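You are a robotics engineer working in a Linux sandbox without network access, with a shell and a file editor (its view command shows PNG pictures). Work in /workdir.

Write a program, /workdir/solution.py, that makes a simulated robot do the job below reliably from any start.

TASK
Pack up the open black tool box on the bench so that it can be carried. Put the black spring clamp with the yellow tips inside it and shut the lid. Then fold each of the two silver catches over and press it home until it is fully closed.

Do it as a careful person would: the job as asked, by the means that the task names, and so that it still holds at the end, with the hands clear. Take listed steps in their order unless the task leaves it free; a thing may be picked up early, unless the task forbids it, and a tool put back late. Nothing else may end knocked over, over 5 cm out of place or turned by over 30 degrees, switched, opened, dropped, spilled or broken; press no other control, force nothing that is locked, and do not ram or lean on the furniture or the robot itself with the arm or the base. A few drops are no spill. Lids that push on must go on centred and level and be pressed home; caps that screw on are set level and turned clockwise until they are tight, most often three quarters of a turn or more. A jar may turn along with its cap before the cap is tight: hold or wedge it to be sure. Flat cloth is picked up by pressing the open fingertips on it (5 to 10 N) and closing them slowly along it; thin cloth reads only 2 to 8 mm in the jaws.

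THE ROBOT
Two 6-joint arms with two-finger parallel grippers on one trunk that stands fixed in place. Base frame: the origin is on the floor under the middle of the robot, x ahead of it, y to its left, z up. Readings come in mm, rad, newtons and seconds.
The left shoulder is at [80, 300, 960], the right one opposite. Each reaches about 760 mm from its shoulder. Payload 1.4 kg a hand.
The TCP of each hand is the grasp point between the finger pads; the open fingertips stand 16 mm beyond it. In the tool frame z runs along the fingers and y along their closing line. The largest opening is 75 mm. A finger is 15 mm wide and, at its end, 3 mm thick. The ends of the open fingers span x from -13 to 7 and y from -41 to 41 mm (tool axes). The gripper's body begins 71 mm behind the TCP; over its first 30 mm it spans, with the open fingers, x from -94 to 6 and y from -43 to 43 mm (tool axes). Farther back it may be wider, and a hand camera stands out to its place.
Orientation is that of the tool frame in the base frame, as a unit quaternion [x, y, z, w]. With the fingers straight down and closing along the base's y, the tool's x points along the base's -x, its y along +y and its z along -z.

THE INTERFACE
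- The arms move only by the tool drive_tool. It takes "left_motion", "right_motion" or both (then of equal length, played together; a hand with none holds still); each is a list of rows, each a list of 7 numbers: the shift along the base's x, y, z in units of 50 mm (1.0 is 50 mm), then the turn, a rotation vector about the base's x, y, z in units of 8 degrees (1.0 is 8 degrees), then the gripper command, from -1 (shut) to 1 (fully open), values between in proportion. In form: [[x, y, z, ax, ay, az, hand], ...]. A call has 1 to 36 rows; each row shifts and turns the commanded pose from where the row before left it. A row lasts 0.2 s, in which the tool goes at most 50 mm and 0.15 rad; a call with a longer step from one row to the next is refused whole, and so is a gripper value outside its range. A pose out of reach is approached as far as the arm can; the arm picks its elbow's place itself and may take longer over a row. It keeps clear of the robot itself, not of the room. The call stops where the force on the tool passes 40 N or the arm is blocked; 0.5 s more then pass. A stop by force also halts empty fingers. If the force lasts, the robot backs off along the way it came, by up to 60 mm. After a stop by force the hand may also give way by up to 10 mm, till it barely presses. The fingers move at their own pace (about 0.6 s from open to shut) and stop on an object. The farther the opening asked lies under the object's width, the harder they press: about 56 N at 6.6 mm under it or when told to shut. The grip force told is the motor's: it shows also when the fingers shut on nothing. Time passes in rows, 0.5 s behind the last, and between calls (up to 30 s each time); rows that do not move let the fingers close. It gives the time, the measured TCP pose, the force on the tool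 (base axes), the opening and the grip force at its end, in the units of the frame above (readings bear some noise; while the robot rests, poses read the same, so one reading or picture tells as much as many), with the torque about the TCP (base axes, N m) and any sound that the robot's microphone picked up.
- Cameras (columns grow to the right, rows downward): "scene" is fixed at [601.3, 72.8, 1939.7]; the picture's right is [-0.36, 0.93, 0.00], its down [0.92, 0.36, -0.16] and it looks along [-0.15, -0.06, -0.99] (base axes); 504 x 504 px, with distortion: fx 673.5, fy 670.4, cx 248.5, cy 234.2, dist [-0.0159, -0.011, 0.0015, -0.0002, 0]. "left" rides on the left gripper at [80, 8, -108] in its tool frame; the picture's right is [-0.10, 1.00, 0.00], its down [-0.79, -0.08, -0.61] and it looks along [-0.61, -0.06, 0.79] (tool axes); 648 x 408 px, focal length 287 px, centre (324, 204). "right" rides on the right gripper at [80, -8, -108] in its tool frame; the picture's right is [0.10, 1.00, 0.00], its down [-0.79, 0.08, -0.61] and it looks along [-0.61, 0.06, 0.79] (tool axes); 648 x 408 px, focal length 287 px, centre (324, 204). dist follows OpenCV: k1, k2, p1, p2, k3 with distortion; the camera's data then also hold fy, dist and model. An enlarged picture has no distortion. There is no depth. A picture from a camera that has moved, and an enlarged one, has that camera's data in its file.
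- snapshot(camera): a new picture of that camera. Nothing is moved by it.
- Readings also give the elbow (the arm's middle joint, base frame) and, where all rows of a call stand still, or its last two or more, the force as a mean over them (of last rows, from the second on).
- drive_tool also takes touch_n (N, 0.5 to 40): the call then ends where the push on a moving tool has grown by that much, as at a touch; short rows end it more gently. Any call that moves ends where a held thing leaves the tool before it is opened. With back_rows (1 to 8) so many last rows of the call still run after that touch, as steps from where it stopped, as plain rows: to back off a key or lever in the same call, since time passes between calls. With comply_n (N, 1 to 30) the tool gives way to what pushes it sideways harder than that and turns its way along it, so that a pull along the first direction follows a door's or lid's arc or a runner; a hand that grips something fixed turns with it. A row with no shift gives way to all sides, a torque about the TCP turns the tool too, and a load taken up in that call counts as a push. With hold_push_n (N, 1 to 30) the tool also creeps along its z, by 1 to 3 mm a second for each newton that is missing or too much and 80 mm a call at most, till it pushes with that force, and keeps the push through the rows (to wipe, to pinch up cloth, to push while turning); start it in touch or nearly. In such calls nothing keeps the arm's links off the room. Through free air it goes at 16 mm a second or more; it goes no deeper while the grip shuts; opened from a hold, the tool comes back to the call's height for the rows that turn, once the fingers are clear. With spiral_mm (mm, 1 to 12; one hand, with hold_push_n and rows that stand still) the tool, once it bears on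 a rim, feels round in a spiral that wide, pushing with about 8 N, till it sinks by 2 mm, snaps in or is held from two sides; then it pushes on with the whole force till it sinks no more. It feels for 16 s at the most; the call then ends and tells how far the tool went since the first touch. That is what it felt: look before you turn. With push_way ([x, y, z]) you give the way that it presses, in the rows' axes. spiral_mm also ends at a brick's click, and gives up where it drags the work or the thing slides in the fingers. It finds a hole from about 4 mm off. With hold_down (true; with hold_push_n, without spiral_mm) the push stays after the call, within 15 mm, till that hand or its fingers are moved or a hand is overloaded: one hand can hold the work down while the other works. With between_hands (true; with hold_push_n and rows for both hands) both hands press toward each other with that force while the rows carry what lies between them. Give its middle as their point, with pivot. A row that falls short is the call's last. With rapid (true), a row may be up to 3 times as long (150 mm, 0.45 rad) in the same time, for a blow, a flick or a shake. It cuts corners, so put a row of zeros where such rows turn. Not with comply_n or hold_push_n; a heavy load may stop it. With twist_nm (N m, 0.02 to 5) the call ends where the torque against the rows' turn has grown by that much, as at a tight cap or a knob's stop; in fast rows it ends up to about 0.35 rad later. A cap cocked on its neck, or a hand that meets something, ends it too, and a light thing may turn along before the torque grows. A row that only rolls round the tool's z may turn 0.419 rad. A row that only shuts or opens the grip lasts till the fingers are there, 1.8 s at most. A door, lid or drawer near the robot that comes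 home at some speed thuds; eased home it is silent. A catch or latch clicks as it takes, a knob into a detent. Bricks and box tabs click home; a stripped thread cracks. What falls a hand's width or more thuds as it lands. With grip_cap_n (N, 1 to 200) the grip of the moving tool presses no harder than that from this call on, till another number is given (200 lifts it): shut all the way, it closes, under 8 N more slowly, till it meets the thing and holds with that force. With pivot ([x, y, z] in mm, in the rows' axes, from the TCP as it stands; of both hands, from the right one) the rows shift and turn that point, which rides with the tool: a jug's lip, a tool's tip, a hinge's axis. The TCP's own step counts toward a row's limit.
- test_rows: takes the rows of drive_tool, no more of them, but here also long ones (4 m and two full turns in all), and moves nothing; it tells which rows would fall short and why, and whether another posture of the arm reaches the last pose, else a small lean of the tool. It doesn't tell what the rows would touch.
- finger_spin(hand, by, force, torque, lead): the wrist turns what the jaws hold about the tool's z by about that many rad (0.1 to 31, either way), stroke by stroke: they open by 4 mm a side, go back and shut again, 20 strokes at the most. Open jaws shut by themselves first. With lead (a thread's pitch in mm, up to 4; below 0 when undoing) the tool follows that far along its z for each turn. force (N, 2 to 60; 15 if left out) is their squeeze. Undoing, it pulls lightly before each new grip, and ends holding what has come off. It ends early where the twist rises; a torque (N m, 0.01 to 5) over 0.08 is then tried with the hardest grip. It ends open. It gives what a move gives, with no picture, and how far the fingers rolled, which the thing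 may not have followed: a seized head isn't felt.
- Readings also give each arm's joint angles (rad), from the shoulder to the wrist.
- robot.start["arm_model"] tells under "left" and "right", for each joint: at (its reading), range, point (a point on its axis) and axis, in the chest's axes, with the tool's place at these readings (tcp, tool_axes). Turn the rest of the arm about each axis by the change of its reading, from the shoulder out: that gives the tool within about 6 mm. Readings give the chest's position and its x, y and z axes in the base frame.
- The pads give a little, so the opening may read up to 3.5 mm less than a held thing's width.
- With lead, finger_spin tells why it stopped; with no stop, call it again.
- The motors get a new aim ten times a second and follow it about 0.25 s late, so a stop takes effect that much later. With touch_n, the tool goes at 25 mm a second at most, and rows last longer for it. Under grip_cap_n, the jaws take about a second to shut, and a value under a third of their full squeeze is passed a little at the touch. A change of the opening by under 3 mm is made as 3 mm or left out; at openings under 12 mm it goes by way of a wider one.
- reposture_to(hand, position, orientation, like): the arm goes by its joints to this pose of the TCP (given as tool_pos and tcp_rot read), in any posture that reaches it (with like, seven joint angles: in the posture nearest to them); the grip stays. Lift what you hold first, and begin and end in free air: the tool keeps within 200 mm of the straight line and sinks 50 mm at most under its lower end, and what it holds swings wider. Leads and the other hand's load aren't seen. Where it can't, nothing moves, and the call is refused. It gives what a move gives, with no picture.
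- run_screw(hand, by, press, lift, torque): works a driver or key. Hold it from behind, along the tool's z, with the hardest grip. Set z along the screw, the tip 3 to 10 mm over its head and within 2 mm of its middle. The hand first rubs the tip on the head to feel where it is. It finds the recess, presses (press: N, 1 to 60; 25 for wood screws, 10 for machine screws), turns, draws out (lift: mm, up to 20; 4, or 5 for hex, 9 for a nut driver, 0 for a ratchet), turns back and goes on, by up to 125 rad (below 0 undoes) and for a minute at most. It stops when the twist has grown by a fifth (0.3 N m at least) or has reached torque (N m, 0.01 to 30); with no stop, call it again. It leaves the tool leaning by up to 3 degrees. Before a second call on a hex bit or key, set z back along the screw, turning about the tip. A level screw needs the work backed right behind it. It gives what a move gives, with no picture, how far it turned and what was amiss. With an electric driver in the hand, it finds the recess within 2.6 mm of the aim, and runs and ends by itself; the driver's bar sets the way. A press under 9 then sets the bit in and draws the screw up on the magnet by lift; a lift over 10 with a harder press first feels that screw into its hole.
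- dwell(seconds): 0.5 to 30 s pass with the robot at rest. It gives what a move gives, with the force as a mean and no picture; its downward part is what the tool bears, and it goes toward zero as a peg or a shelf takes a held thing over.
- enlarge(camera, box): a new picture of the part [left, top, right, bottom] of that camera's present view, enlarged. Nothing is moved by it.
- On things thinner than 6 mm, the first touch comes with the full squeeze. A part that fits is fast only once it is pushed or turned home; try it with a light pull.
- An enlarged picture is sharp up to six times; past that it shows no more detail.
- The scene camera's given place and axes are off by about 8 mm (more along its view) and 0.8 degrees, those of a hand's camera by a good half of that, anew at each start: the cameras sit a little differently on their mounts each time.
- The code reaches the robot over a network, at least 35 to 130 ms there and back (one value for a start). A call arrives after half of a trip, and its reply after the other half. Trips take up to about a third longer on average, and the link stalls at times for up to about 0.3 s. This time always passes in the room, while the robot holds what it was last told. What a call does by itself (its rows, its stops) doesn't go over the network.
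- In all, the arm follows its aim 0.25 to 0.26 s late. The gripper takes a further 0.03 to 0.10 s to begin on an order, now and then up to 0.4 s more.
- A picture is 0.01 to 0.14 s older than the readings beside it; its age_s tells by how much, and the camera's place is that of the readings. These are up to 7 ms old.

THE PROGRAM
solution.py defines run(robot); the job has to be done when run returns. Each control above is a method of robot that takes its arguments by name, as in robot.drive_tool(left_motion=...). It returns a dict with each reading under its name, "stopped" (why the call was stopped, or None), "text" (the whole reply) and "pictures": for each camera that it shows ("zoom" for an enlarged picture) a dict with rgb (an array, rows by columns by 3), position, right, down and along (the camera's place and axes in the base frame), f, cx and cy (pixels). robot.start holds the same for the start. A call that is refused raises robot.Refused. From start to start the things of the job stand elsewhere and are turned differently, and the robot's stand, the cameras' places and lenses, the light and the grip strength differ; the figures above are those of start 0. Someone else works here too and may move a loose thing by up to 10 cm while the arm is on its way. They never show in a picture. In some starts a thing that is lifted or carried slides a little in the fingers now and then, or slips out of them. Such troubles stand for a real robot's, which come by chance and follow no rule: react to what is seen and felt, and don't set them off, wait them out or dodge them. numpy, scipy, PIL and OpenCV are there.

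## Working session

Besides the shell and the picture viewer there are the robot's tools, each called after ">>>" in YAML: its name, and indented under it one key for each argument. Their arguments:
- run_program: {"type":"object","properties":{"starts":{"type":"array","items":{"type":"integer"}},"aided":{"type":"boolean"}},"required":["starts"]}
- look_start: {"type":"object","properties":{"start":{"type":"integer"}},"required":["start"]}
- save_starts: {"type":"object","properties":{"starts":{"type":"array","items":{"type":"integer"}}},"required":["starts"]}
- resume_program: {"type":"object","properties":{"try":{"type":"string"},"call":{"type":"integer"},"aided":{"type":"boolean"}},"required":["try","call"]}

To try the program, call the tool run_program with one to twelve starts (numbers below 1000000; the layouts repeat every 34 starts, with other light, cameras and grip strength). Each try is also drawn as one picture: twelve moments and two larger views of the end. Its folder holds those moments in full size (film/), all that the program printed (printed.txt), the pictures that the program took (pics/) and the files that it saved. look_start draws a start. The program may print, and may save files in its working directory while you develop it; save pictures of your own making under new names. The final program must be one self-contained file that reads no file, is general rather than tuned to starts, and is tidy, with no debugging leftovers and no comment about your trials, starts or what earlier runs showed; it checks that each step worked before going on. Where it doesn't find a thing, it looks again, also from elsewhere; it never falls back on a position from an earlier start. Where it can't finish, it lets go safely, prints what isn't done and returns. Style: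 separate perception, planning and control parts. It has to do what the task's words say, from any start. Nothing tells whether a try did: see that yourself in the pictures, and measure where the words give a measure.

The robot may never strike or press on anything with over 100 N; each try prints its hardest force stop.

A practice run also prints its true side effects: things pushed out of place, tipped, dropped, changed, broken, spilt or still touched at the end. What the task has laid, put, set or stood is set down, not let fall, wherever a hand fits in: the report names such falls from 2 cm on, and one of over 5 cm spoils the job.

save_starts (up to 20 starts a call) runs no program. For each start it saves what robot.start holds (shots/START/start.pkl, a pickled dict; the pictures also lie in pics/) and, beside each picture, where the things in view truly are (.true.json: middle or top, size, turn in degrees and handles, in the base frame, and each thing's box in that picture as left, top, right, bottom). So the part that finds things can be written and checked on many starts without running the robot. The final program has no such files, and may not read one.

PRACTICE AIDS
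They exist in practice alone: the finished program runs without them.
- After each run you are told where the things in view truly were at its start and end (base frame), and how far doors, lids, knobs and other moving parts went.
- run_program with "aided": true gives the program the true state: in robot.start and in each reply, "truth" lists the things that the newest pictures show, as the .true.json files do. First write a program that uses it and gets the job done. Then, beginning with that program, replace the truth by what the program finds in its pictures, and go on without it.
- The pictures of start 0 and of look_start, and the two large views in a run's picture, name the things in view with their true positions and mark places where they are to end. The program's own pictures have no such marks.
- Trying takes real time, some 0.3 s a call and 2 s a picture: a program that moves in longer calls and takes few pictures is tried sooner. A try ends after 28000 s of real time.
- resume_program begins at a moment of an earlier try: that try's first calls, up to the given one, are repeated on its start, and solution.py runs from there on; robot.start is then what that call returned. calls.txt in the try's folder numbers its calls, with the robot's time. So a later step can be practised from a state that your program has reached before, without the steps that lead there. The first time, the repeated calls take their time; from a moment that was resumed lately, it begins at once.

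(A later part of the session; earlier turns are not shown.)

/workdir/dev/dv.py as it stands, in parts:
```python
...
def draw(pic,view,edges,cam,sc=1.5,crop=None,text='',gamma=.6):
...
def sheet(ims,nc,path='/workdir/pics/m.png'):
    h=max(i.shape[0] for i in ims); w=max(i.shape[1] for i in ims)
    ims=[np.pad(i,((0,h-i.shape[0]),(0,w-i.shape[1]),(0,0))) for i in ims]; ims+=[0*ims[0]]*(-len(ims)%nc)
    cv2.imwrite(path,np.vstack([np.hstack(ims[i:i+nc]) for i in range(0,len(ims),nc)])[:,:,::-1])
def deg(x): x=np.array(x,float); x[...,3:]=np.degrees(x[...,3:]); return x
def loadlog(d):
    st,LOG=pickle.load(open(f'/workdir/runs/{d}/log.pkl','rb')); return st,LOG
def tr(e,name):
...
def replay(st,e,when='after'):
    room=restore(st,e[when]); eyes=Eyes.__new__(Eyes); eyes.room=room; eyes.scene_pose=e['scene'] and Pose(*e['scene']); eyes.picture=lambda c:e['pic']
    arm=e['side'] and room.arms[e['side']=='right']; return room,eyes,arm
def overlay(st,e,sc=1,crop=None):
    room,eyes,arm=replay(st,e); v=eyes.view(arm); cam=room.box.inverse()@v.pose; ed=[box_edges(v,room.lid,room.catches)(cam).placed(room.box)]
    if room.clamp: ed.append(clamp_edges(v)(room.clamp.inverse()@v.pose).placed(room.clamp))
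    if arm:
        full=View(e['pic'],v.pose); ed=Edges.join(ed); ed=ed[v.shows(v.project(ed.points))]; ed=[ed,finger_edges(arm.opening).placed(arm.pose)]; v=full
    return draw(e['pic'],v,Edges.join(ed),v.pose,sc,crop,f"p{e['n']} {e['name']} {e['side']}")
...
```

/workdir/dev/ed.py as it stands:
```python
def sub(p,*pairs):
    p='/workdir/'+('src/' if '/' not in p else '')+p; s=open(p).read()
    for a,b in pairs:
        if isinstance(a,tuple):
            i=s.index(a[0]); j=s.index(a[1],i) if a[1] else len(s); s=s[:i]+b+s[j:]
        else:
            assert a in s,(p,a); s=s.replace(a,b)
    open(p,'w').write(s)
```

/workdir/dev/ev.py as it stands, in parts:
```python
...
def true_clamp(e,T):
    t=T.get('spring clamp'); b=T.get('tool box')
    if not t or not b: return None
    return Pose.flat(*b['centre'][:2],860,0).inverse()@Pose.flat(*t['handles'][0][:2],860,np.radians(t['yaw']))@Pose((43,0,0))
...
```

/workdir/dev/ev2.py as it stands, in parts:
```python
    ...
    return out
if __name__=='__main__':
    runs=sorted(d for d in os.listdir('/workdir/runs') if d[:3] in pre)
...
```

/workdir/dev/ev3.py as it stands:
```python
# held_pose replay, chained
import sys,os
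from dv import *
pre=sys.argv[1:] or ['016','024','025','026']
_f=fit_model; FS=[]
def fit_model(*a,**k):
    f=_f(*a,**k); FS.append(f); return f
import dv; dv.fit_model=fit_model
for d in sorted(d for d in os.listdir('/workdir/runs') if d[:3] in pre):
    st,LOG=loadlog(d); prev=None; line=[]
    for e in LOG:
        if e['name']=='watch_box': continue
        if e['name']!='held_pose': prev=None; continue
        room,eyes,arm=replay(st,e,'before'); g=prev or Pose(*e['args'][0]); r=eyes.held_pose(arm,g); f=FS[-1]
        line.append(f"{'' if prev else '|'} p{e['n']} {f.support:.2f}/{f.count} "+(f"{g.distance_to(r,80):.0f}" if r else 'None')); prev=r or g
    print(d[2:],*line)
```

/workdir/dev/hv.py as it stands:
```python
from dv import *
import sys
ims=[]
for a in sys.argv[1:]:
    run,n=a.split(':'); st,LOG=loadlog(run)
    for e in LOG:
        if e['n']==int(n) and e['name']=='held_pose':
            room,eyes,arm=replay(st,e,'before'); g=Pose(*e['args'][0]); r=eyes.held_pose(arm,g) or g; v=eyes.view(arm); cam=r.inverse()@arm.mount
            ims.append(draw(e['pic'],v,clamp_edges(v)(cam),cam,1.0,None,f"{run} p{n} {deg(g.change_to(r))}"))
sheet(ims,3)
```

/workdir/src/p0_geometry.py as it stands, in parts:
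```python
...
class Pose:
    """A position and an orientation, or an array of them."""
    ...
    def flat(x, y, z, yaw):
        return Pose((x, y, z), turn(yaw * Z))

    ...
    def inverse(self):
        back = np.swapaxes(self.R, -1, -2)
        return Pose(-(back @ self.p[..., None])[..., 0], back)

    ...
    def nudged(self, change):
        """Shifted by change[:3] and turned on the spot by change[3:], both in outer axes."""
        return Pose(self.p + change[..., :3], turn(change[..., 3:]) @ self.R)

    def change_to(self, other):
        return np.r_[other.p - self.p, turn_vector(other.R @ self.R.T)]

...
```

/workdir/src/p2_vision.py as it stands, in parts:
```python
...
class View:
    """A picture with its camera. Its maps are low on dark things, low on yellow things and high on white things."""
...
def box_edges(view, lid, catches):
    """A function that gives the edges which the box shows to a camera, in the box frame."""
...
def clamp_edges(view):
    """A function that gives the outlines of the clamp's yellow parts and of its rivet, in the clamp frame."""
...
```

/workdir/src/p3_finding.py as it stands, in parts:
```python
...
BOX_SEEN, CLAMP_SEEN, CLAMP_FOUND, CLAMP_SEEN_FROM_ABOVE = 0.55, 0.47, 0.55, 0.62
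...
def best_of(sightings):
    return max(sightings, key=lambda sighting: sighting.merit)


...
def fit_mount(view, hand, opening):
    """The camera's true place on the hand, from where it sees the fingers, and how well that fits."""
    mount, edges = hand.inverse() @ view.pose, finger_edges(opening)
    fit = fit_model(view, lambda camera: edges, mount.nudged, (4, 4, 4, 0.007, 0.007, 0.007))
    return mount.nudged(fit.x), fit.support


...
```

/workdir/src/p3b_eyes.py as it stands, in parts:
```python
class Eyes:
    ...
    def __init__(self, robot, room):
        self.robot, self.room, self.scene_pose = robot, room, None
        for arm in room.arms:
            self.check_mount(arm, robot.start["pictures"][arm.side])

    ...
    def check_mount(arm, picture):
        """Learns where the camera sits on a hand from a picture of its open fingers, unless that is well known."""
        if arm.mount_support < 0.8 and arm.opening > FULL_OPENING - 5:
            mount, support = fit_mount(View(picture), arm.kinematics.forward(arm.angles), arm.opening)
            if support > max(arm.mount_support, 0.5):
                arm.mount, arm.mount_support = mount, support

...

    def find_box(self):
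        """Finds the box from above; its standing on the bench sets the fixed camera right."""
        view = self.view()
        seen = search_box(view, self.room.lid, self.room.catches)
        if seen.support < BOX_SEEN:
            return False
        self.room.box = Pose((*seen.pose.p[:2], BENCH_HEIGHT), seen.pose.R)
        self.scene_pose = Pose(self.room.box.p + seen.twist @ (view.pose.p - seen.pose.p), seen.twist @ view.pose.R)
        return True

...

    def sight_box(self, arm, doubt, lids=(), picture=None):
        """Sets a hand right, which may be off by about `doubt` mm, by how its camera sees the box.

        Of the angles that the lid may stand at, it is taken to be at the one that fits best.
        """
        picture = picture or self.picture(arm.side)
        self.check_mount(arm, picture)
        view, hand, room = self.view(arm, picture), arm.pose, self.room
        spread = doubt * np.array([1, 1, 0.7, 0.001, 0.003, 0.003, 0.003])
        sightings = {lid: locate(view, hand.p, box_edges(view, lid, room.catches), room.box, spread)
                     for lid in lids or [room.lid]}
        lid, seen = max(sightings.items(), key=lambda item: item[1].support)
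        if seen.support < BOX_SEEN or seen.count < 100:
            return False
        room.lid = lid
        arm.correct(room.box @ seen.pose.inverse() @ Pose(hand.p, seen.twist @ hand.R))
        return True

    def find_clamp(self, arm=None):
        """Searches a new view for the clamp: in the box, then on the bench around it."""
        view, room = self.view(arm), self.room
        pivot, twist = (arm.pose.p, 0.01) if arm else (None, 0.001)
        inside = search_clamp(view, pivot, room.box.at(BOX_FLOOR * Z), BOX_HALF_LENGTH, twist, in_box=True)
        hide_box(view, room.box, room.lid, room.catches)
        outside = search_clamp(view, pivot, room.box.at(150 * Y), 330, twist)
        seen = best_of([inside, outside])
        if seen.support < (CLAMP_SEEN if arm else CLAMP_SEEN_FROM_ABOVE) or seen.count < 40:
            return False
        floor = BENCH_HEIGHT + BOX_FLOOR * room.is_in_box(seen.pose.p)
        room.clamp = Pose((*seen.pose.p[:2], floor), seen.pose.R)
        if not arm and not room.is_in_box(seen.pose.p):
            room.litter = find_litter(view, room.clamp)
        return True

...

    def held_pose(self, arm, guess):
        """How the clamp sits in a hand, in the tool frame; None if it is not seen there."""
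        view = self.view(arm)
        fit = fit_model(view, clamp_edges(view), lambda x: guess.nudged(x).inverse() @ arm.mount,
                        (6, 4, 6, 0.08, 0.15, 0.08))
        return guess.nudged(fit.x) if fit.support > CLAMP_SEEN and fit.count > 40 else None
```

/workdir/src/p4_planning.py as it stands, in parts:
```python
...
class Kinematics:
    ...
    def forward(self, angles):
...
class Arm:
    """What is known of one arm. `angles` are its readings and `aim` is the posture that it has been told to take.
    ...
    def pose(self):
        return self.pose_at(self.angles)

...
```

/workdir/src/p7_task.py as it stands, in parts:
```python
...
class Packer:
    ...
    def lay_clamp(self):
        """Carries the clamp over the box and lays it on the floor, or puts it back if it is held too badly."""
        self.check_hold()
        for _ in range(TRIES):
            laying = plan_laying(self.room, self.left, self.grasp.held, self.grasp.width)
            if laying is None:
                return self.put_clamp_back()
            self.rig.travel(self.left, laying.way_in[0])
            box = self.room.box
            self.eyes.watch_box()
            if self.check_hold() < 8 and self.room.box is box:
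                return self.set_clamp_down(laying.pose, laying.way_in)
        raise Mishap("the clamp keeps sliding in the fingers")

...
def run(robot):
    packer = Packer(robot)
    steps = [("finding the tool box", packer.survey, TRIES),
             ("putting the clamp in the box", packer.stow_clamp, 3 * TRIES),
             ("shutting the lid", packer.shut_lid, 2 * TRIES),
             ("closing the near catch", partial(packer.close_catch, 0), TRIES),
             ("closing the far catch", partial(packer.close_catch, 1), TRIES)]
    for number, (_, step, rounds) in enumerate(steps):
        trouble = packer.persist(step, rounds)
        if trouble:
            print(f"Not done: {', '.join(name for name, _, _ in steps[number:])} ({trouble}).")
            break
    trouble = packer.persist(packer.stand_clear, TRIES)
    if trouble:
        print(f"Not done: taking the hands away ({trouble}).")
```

View /workdir/pics/m.png

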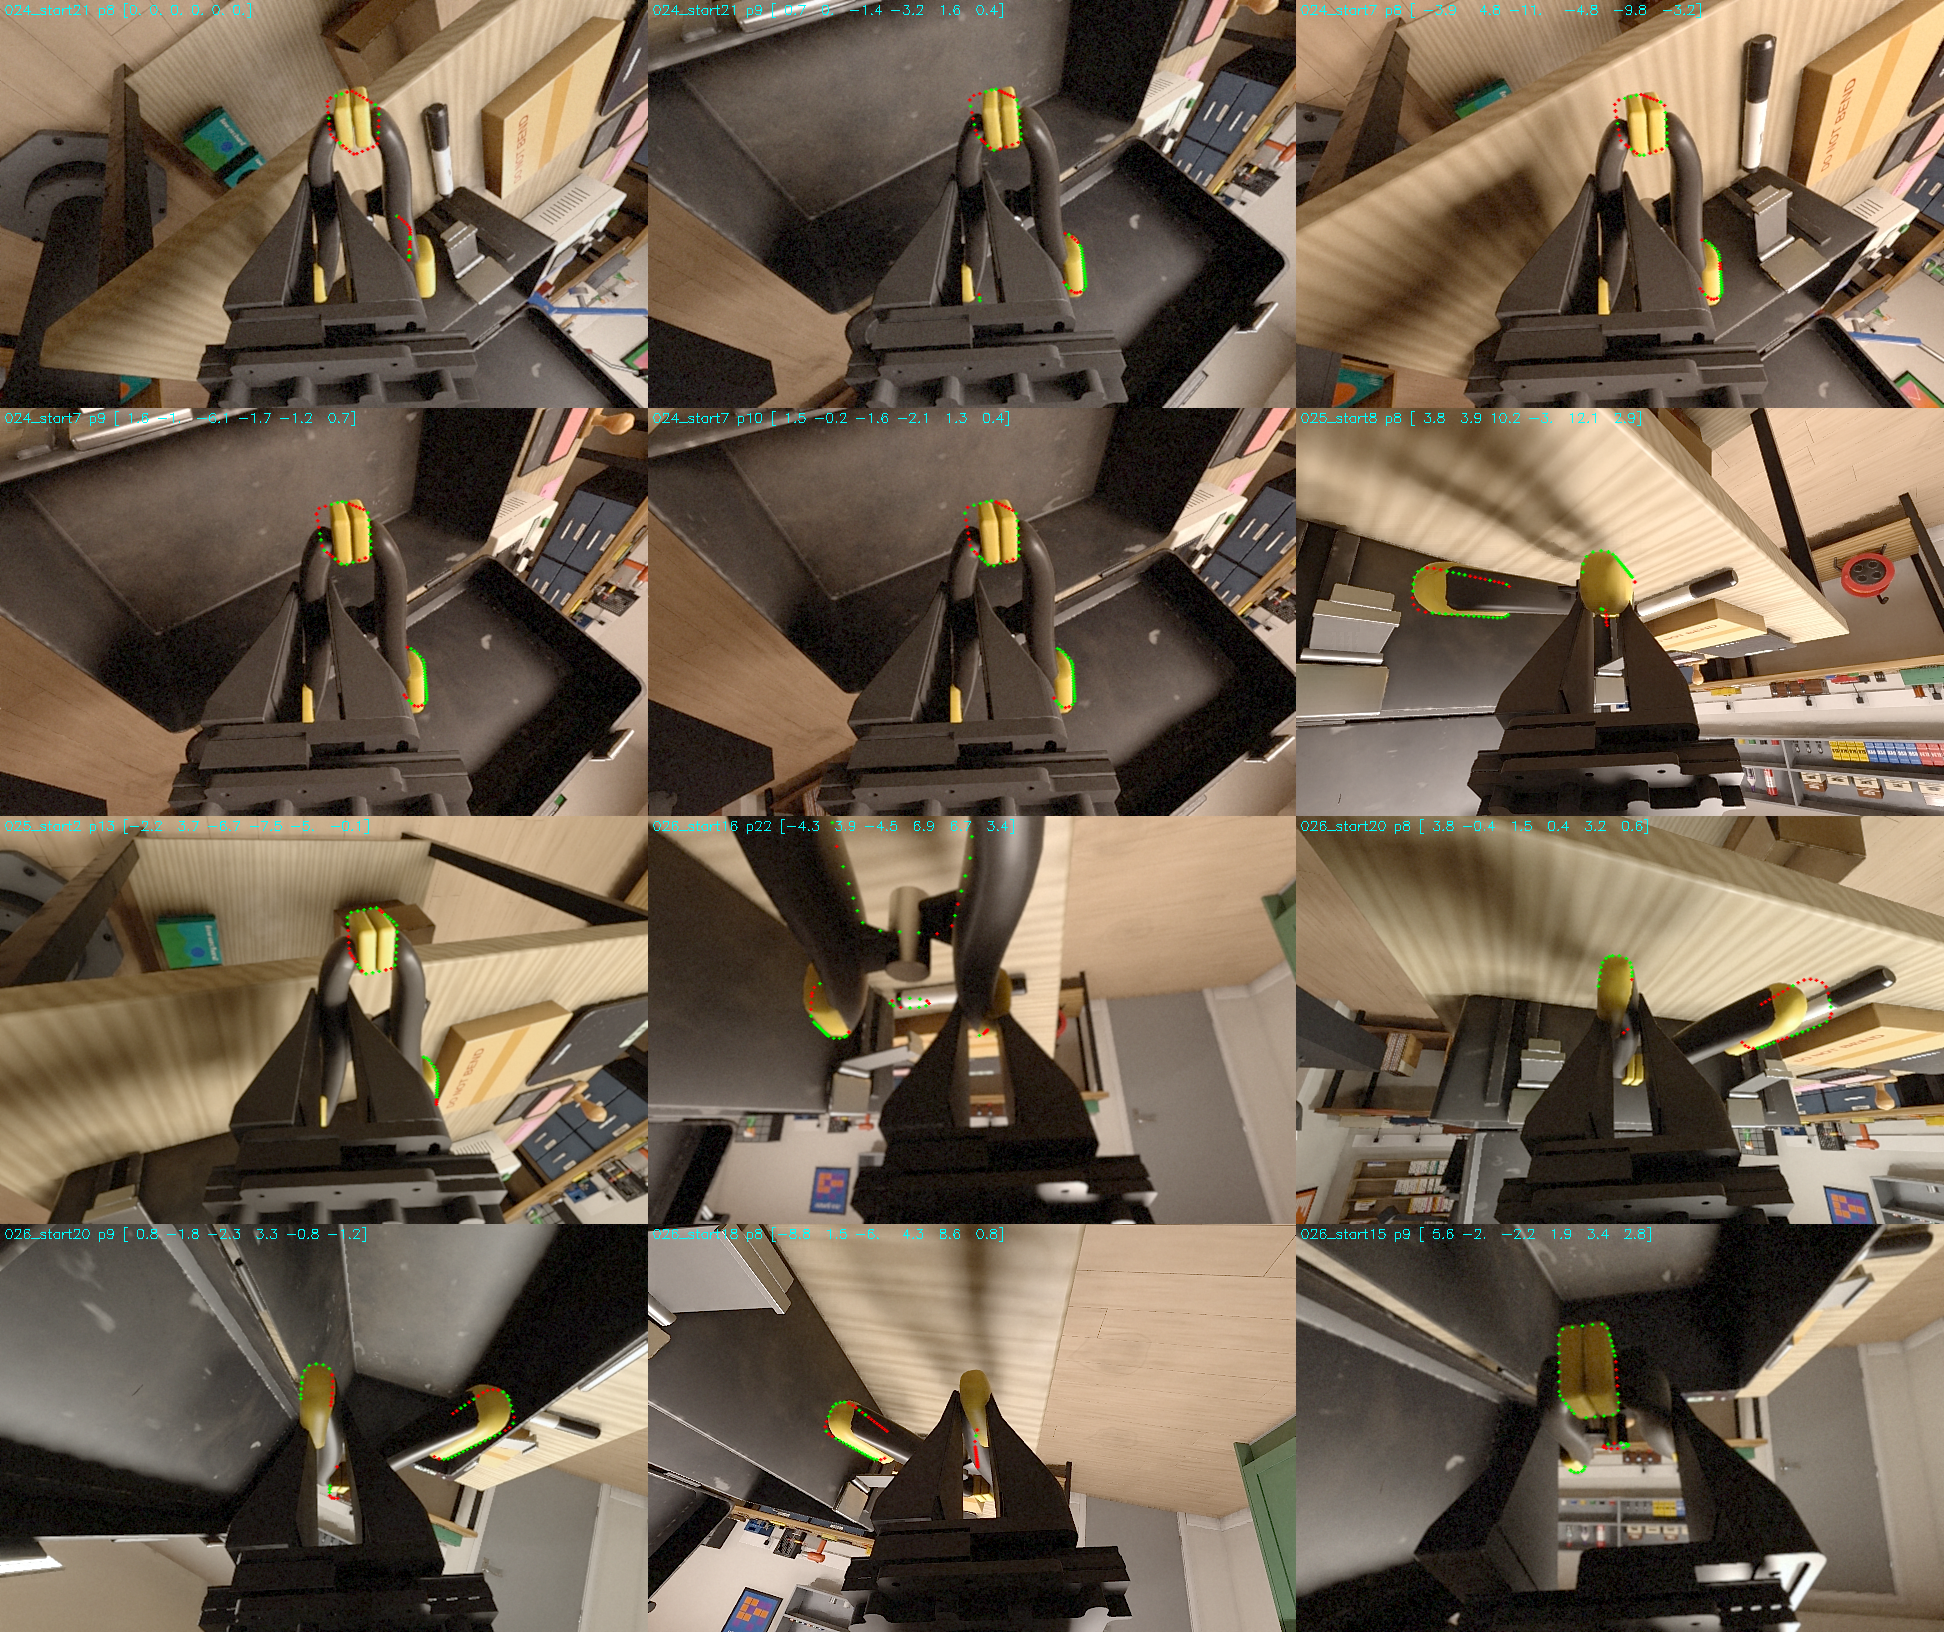

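```bash
cd /workdir/dev && cat > /tmp/x.py <<'EOF'
from ed import sub
sub('p3b_eyes.py',
(('    def held_pose',None),'''    def held_pose(self, arm, guess):
        """How the clamp sits in a hand, in the tool frame; None if it is not seen there.

        Between the pads it can hardly do more than slide along them and turn about their closing line.
        """
        def slid(x):
            return Pose().nudged(x) @ guess

        view = self.view(arm)
        fit = fit_model(view, clamp_edges(view), lambda x: slid(x).inverse() @ arm.mount, (4, 1.2, 3, 0.05, 0.1, 0.05))
        return slid(fit.x) if fit.support > CLAMP_SEEN and fit.count > 40 else None
'''))
EOF
PYTHONPATH=. python3 /tmp/x.py; python3 ev3.py; python3 hv.py 024_start21:8 024_start21:9 024_start7:8 025_start4:11 024_start31:8 025_start8:8 025_start2:13 026_start16:22 026_start20:8 026_start17:13 026_start18:8 026_start15:8
```

```text
6_start14 | p8 0.45/58 None  p9 0.56/61 16
6_start21 | p10 0.53/64 18  p11 0.21/67 None  p13 0.59/69 8
6_start31 | p10 0.64/82 8  p11 0.61/87 3
6_start7 | p10 0.59/64 25  p11 0.57/66 1
4_start14 | p14 0.62/66 11  p15 0.58/63 3
4_start21 | p8 0.55/65 28  p9 0.57/64 1
4_start31 | p8 0.41/63 None  p9 0.58/59 20  p10 0.61/59 6
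4_start7 | p8 0.54/62 28  p9 0.54/64 2  p10 0.55/64 2
5_start10 | p8 0.62/81 8  p9 0.54/92 3
5_start11 | p8 0.67/83 11  p9 0.63/85 5
5_start12 | p14 0.92/53 6  p15 0.86/53 3
5_start2 | p13 0.63/55 19  p14 0.60/56 3  p15 0.61/55 1
5_start3 | p8 0.66/99 6  p9 0.66/97 2
5_start4 | p11 0.66/65 17  p12 0.65/66 3
5_start6 | p8 0.87/54 4  p9 0.90/48 7
5_start8 | p8 0.56/71 31  p9 0.61/71 10
6_start13 | p8 0.68/103 3  p9 0.73/103 1
6_start15 | p8 0.78/54 7  p9 0.81/54 2  p10 0.83/54 9  p11 0.81/52 7  p12 0.83/52 1  p13 0.81/53 2
6_start16 | p22 0.68/58 22  p23 0.56/58 4
6_start17 | p13 0.77/75 10  p14 0.75/83 15  p15 0.74/86 9  p16 0.70/86 1
6_start18 | p8 0.32/50 None | p15 0.68/112 5  p16 0.69/109 1
6_start19 | p45 0.85/55 7  p46 0.82/53 2
6_start20 | p8 0.59/55 9  p9 0.62/60 24
6_start22 | p8 0.66/66 6  p9 0.80/66 2
```

View /workdir/pics/m.png

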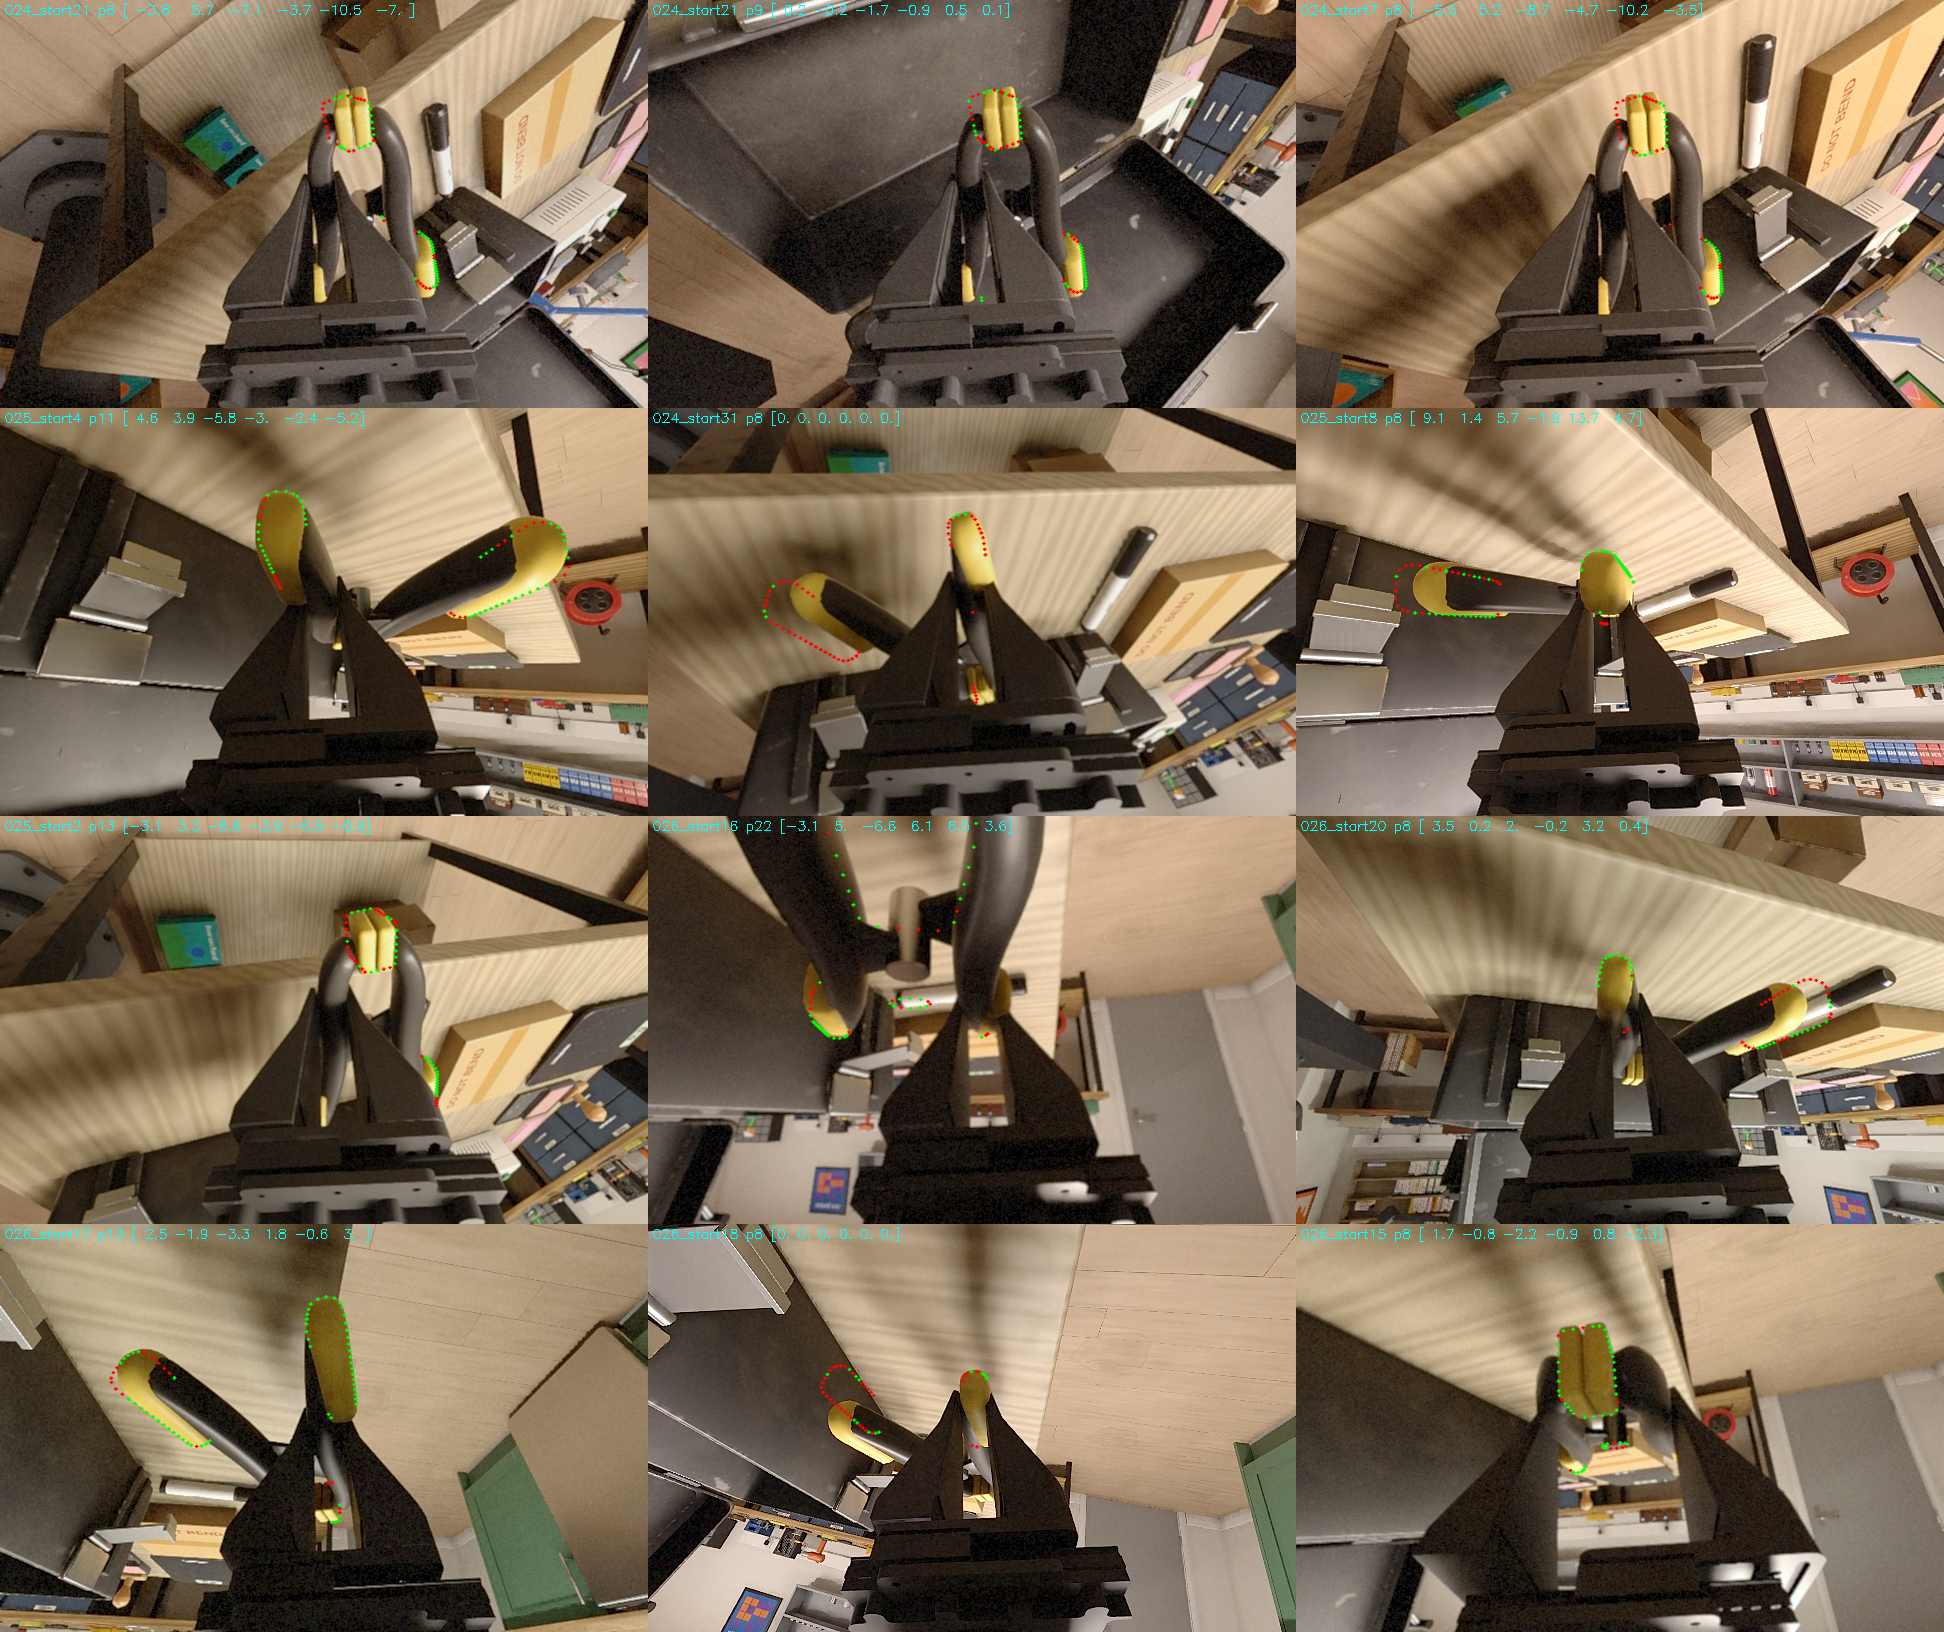

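```bash
cd /workdir/dev && sed -i 's/(4, 1.2, 3, 0.05, 0.1, 0.05)/(4, 1.5, 4, 0.08, 0.1, 0.08)/' ../src/p3b_eyes.py && sed -i 's/self.check_hold() < 8 and/self.check_hold() < 12 and/' ../src/p7_task.py && sed -i '/self.last = /d' ../src/p3b_eyes.py && cat > ev4.py <<'EOF'
# replay of find_box / find_clamp / sight_box / mount with present source; compares with logged result and truth
import sys,os
from dv import *
import dv
from multiprocessing import Pool
pre=sys.argv[1:] or ['024','025','026']
_l=locate; SS=[]
def locate(*a,**k):
    s=_l(*a,**k); SS.append(s); return s
dv.locate=locate
def one(d):
    st,LOG=loadlog(d); T={t['name']:t for t in st.get('truth') or []}; out=[]
    for side in ('left','right'):
        arm=Arm(st,side); m,s=fit_mount(View(st['pictures'][side]),arm.kinematics.forward(arm.angles),arm.opening); old=Pose(*LOG[-1]['after']['arms'][side=='right']['mount'])
        out.append(('mount',d,side,round(s,2),round(float(LOG[-1]['after']['arms'][side=='right']['mount_support']),2),deg(old.change_to(m))))
    for e in LOG:
        T.update({t['name']:t for t in e['truth'] or []}); SS.clear()
        room,eyes,arm=replay(st,e,'before'); after,_,arm2=replay(st,e,'after')
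        if e['name']=='find_box':
            r=eyes.find_box(); out.append(('find_box',d,r,round(SS[-1].support,2),deg(after.box.change_to(room.box))))
        if e['name']=='find_clamp':
            r=eyes.find_clamp(*([arm] if arm else [])); t=T['spring clamp']; tc=Pose.flat(*T['tool box']['centre'][:2],860,0).inverse()@Pose.flat(*t['handles'][0][:2],860,np.radians(t['yaw']))@Pose((43,0,0))
            er=lambda p: deg(tc.change_to(room.box.inverse()@p))[[0,1,5]]
            wrong=[s for s in SS if np.hypot(*er(s.pose)[:2])>15 or abs(er(s.pose)[2])>15]; b=best_of(SS)
            out.append(('find_clamp',d,e['n'],e['side'],r,round(b.support,2),b.count,er(b.pose),'wrong',max((round(s.support,2),s.count) for s in wrong if s.count>=40)))
        if e['name']=='sight_box':
            lookout=len(e['args'])>1 or e['args'][0]==15
            r=eyes.sight_box(arm,e['args'][0],[after.lid]); s=SS[-1]; ch=deg(arm2.pose.change_to(arm.pose))
            out.append(('sight_box',d,e['n'],e['side'],e['args'][0],r,round(s.support,2),s.count,ch))
    return out
if __name__=='__main__':
    runs=sorted(d for d in os.listdir('/workdir/runs') if d[:3] in pre)
    with Pool(2) as p: R=sum(p.map(one,runs),[])
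    pickle.dump(R,open('/tmp/ev4.pkl','wb'))
    for k in ('mount','find_box'):
        A=[r for r in R if r[0]==k]; print(k,'support',min(r[3] for r in A),'max change',np.abs([r[-1] for r in A]).max(0))
    for r in R:
        if r[0]=='find_clamp': print(*r[1:])
    A=[r for r in R if r[0]=='sight_box']
    for dbt in (15,10,5): print('sight_box',dbt,len([r for r in A if r[4]==dbt]),'ok',sum(r[5] for r in A if r[4]==dbt),'min support',min(r[6] for r in A if r[4]==dbt and r[7]>=100))
    for r in A:
        if np.linalg.norm(r[-1][:3])>4 or (r[7]>=100 and r[6]<.66): print(*r[1:])
EOF
export OMP_NUM_THREADS=1 OPENBLAS_NUM_THREADS=1; time python3 ev4.py
```

```text
mount support 0.87 max change [0.1 0.1 0.2 0.  0.  0. ]
find_box support 0.74 max change [0.4 0.4 0.  0.  0.  0.1]
024_start14 4 None True 0.74 111 [-0.6 -0.   0.6] wrong (np.float64(0.55), 66)
024_start14 19 None True 0.86 112 [1.7 0.5 0.3] wrong (np.float64(0.45), 109)
024_start21 4 None True 0.91 91 [ 0.6  2.9 -0.5] wrong (np.float64(0.42), 111)
024_start21 13 None True 0.92 110 [-0.3  2.9  0.1] wrong (np.float64(0.46), 114)
024_start31 4 None True 0.9 113 [0.2 0.8 0.1] wrong (np.float64(0.37), 101)
024_start31 14 None True 0.86 109 [ 0.1  0.8 -0.8] wrong (np.float64(0.42), 111)
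024_start7 4 None True 0.94 104 [ 0.7  0.3 -0. ] wrong (np.float64(0.46), 108)
024_start7 14 None True 0.83 109 [ 1.5  1.1 -0.2] wrong (np.float64(0.42), 111)
025_start10 4 None True 0.92 110 [-0.3 -0.2  0.7] wrong (np.float64(0.47), 95)
025_start10 13 None True 0.86 108 [ 1.9  0.3 -0. ] wrong (np.float64(0.46), 110)
025_start11 4 None True 0.86 111 [-0.7 -0.3  0.3] wrong (np.float64(0.39), 110)
025_start11 13 None True 0.84 113 [ 1.2 -0.1 -0.3] wrong (np.float64(0.4), 111)
025_start12 4 None True 0.87 119 [ 0.7  1.3 -0.5] wrong (np.float64(0.46), 123)
025_start12 10 None True 0.87 120 [ 0.4  1.5 -0.1] wrong (np.float64(0.49), 122)
025_start12 19 None True 0.78 109 [-0.8  0.7  0.3] wrong (np.float64(0.45), 112)
025_start2 4 None True 0.88 68 [-0.2  1.1  0.1] wrong (np.float64(0.44), 113)
025_start2 9 None True 0.86 67 [-0.2  1.1  0. ] wrong (np.float64(0.45), 113)
025_start2 19 None True 0.88 108 [0.3 0.5 0.8] wrong (np.float64(0.49), 107)
025_start3 4 None True 0.95 107 [-0.2  1.5  1. ] wrong (np.float64(0.49), 109)
025_start3 13 None True 0.81 104 [ 0.7  0.8 -0.4] wrong (np.float64(0.48), 106)
025_start4 4 None True 0.93 77 [ 0.3 -0.3  0.1] wrong (np.float64(0.52), 81)
025_start4 16 None True 0.86 108 [ 1.1 -0.1 -0.2] wrong (np.float64(0.48), 104)
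025_start6 4 None True 0.93 108 [-0.5 -0.1 -0.8] wrong (np.float64(0.41), 109)
025_start6 13 None True 0.82 108 [-0.3  0.5 -0.7] wrong (np.float64(0.43), 80)
025_start8 4 None True 0.87 106 [ 1.3  1.1 -0.6] wrong (np.float64(0.46), 112)
025_start8 13 None True 0.84 108 [ 1.1  0.9 -0.3] wrong (np.float64(0.5), 114)
026_start13 4 None True 0.96 105 [-0.1 -0.6 -0.1] wrong (np.float64(0.48), 93)
026_start13 13 None True 0.9 108 [ 1.2 -0.  -0.4] wrong (np.float64(0.55), 104)
026_start15 4 None True 0.94 109 [-1.   0.2 -0.1] wrong (np.float64(0.49), 112)
026_start15 17 None True 0.86 109 [-0.8 -0.1  0.2] wrong (np.float64(0.45), 111)
026_start16 4 None True 0.82 108 [ 0.  -0.4  0.6] wrong (np.float64(0.55), 78)
026_start16 16 None True 0.84 121 [ 0.2  1.  -0.6] wrong (np.float64(0.5), 112)
026_start16 27 None True 0.89 111 [ 0.   1.1 -0.6] wrong (np.float64(0.42), 109)
026_start17 4 None True 0.78 110 [ 0.6 -1.3 -0.2] wrong (np.float64(0.44), 110)
026_start17 9 None True 0.76 110 [ 0.5 -1.3 -0.2] wrong (np.float64(0.46), 98)
026_start17 20 None True 0.83 110 [1.5 1.1 0. ] wrong (np.float64(0.5), 112)
026_start18 4 None True 0.94 111 [-0.8  0.3  0. ] wrong (np.float64(0.42), 109)
026_start18 11 None True 0.93 111 [-0.7  0.8  0.7] wrong (np.float64(0.47), 90)
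026_start18 20 None True 0.88 109 [ 0.6 -0.1 -0.4] wrong (np.float64(0.46), 112)
026_start19 4 None True 0.78 111 [-0.7  0.2 -0.7] wrong (np.float64(0.46), 113)
026_start19 13 None True 0.78 107 [-1.7 -0.7  0.1] wrong (np.float64(0.54), 64)
026_start19 20 None True 0.78 107 [-1.4 -0.7  0.1] wrong (np.float64(0.54), 64)
026_start19 27 None True 0.77 107 [-1.8 -0.8  0.1] wrong (np.float64(0.54), 64)
026_start19 34 None True 0.78 107 [-1.8 -0.8  0.1] wrong (np.float64(0.53), 64)
026_start19 41 None True 0.77 107 [-1.4 -0.6  0. ] wrong (np.float64(0.53), 64)
026_start19 50 None True 0.76 109 [-1.1  1.3  0.3] wrong (np.float64(0.48), 112)
026_start20 4 None True 0.94 104 [ 0.7 -1.1  0.1] wrong (np.float64(0.45), 105)
026_start20 13 None True 0.84 110 [ 1.9 -1.  -0.9] wrong (np.float64(0.5), 112)
026_start22 4 None True 0.78 109 [-0.4 -1.2  1.1] wrong (np.float64(0.59), 66)
026_start22 13 None True 0.91 102 [ 0.8 -0.5 -0. ] wrong (np.float64(0.49), 109)
sight_box 15 154 ok 152 min support 0.35
sight_box 10 112 ok 25 min support 0.71
sight_box 5 40 ok 36 min support 0.55
024_start14 23 right 15 True 0.85 215 [ -3.6   3.6 -10.5   0.9  -0.7  -0.7]
024_start31 18 right 15 True 0.8 214 [-2.7 -1.3  3.  -0.4  0.   0.4]
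024_start31 23 left 5 True 0.65 160 [-0.4  0.3  0.2  0.2 -0.2  0.2]
024_start31 26 left 5 True 0.68 108 [-3.5  5.2  0.4 -0.2  0.5  0.4]
024_start7 18 right 15 True 0.86 118 [13.  -7.8  4.7  0.2  3.6  4.4]
024_start7 20 left 15 True 0.84 238 [ 1.7  3.2  2.2 -0.1  0.4 -0.4]
024_start7 26 left 5 False 0.55 126 [ 1.1 -6.3 -2.   0.3 -0.9 -0.1]
025_start3 21 left 15 True 0.88 251 [ 2.3  4.2  2.8 -0.1  0.5 -0.4]
025_start3 24 left 15 True 0.8 226 [ 2.1  3.4  1.9 -0.1  0.4 -0.4]
025_start3 25 left 5 True 0.61 107 [-0.2  0.2  0.1  0.1 -0.3  0. ]
025_start4 22 left 15 True 0.85 239 [ 2.1  3.9  2.4 -0.2  0.5 -0.4]
025_start4 24 left 15 True 0.88 239 [ 1.6  2.8  2.6  0.   0.4 -0.3]
025_start4 28 left 5 True 0.69 118 [-2.   5.   0.2 -0.  -0.1  0.1]
025_start6 25 left 5 True 0.61 111 [ 0.   0.  -0.2 -0.  -0.  -0. ]
026_start13 17 right 15 False 0.47 214 [0. 0. 0. 0. 0. 0.]
026_start13 19 right 15 False 0.35 254 [0. 0. 0. 0. 0. 0.]
026_start13 27 left 15 True 0.89 239 [ 2.5  4.3  3.  -0.1  0.5 -0.5]
026_start13 28 left 5 True 0.75 157 [ 0.1 -1.7 -4.8 -0.8  0.1 -0.6]
026_start13 31 left 5 True 0.69 118 [-1.8  4.2 -0.2 -0.1 -0.   0.1]
026_start15 21 right 15 True 0.64 225 [ 7.  -3.4 -7.2 -2.  -2.   0.9]
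026_start15 31 left 5 True 0.62 110 [ 0.   0.4 -0.2 -0.  -0.2 -0.1]
026_start16 39 left 5 True 0.63 109 [-0.1 -0.  -0.2 -0.   0.1  0. ]
026_start17 28 left 15 True 0.89 256 [ 3.8  6.1  5.3 -0.   0.8 -0.7]
026_start18 32 left 5 True 0.65 126 [ 0.1  3.8 -0.2 -0.4  0.2 -0.5]
026_start19 56 left 15 True 0.86 244 [ 2.8  5.1  3.3 -0.2  0.6 -0.6]
026_start19 58 left 15 True 0.89 243 [ 1.8  2.9  2.4 -0.   0.3 -0.3]
026_start20 5 left 10 True 0.76 122 [ 4.2  0.7  0.8  0.2  0.4 -0.6]
026_start20 25 left 5 True 0.67 126 [-0.1  4.1  0.2 -0.3  0.  -0.4]
real	1m40.524s
user	3m8.411s
sys	0m6.398s
```

```bash
cd /workdir/dev && cat > bv.py <<'EOF'
from dv import *
import sys
ims=[]
for a in sys.argv[1:]:
    run,n=a.split(':'); st,LOG=loadlog(run)
    for e in LOG:
        if e['n']==int(n) and e['name']=='sight_box':
            ims.append(overlay(st,e,1.2))
            room,eyes,arm=replay(st,e,'before'); h=arm.pose; eyes.sight_box(arm,e['args'][0],[e['after']['lid']]); v=eyes.view(arm); cam=room.box.inverse()@v.pose
            ims.append(draw(e['pic'],v,box_edges(v,room.lid,room.catches)(cam),cam,1.2,None,f"NEW {run} p{n} {deg(h.change_to(arm.pose))}"))
sheet(ims,2)
EOF
python3 bv.py 024_start14:23 024_start7:18 026_start15:21 026_start17:28
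```

```text
(no output)
```

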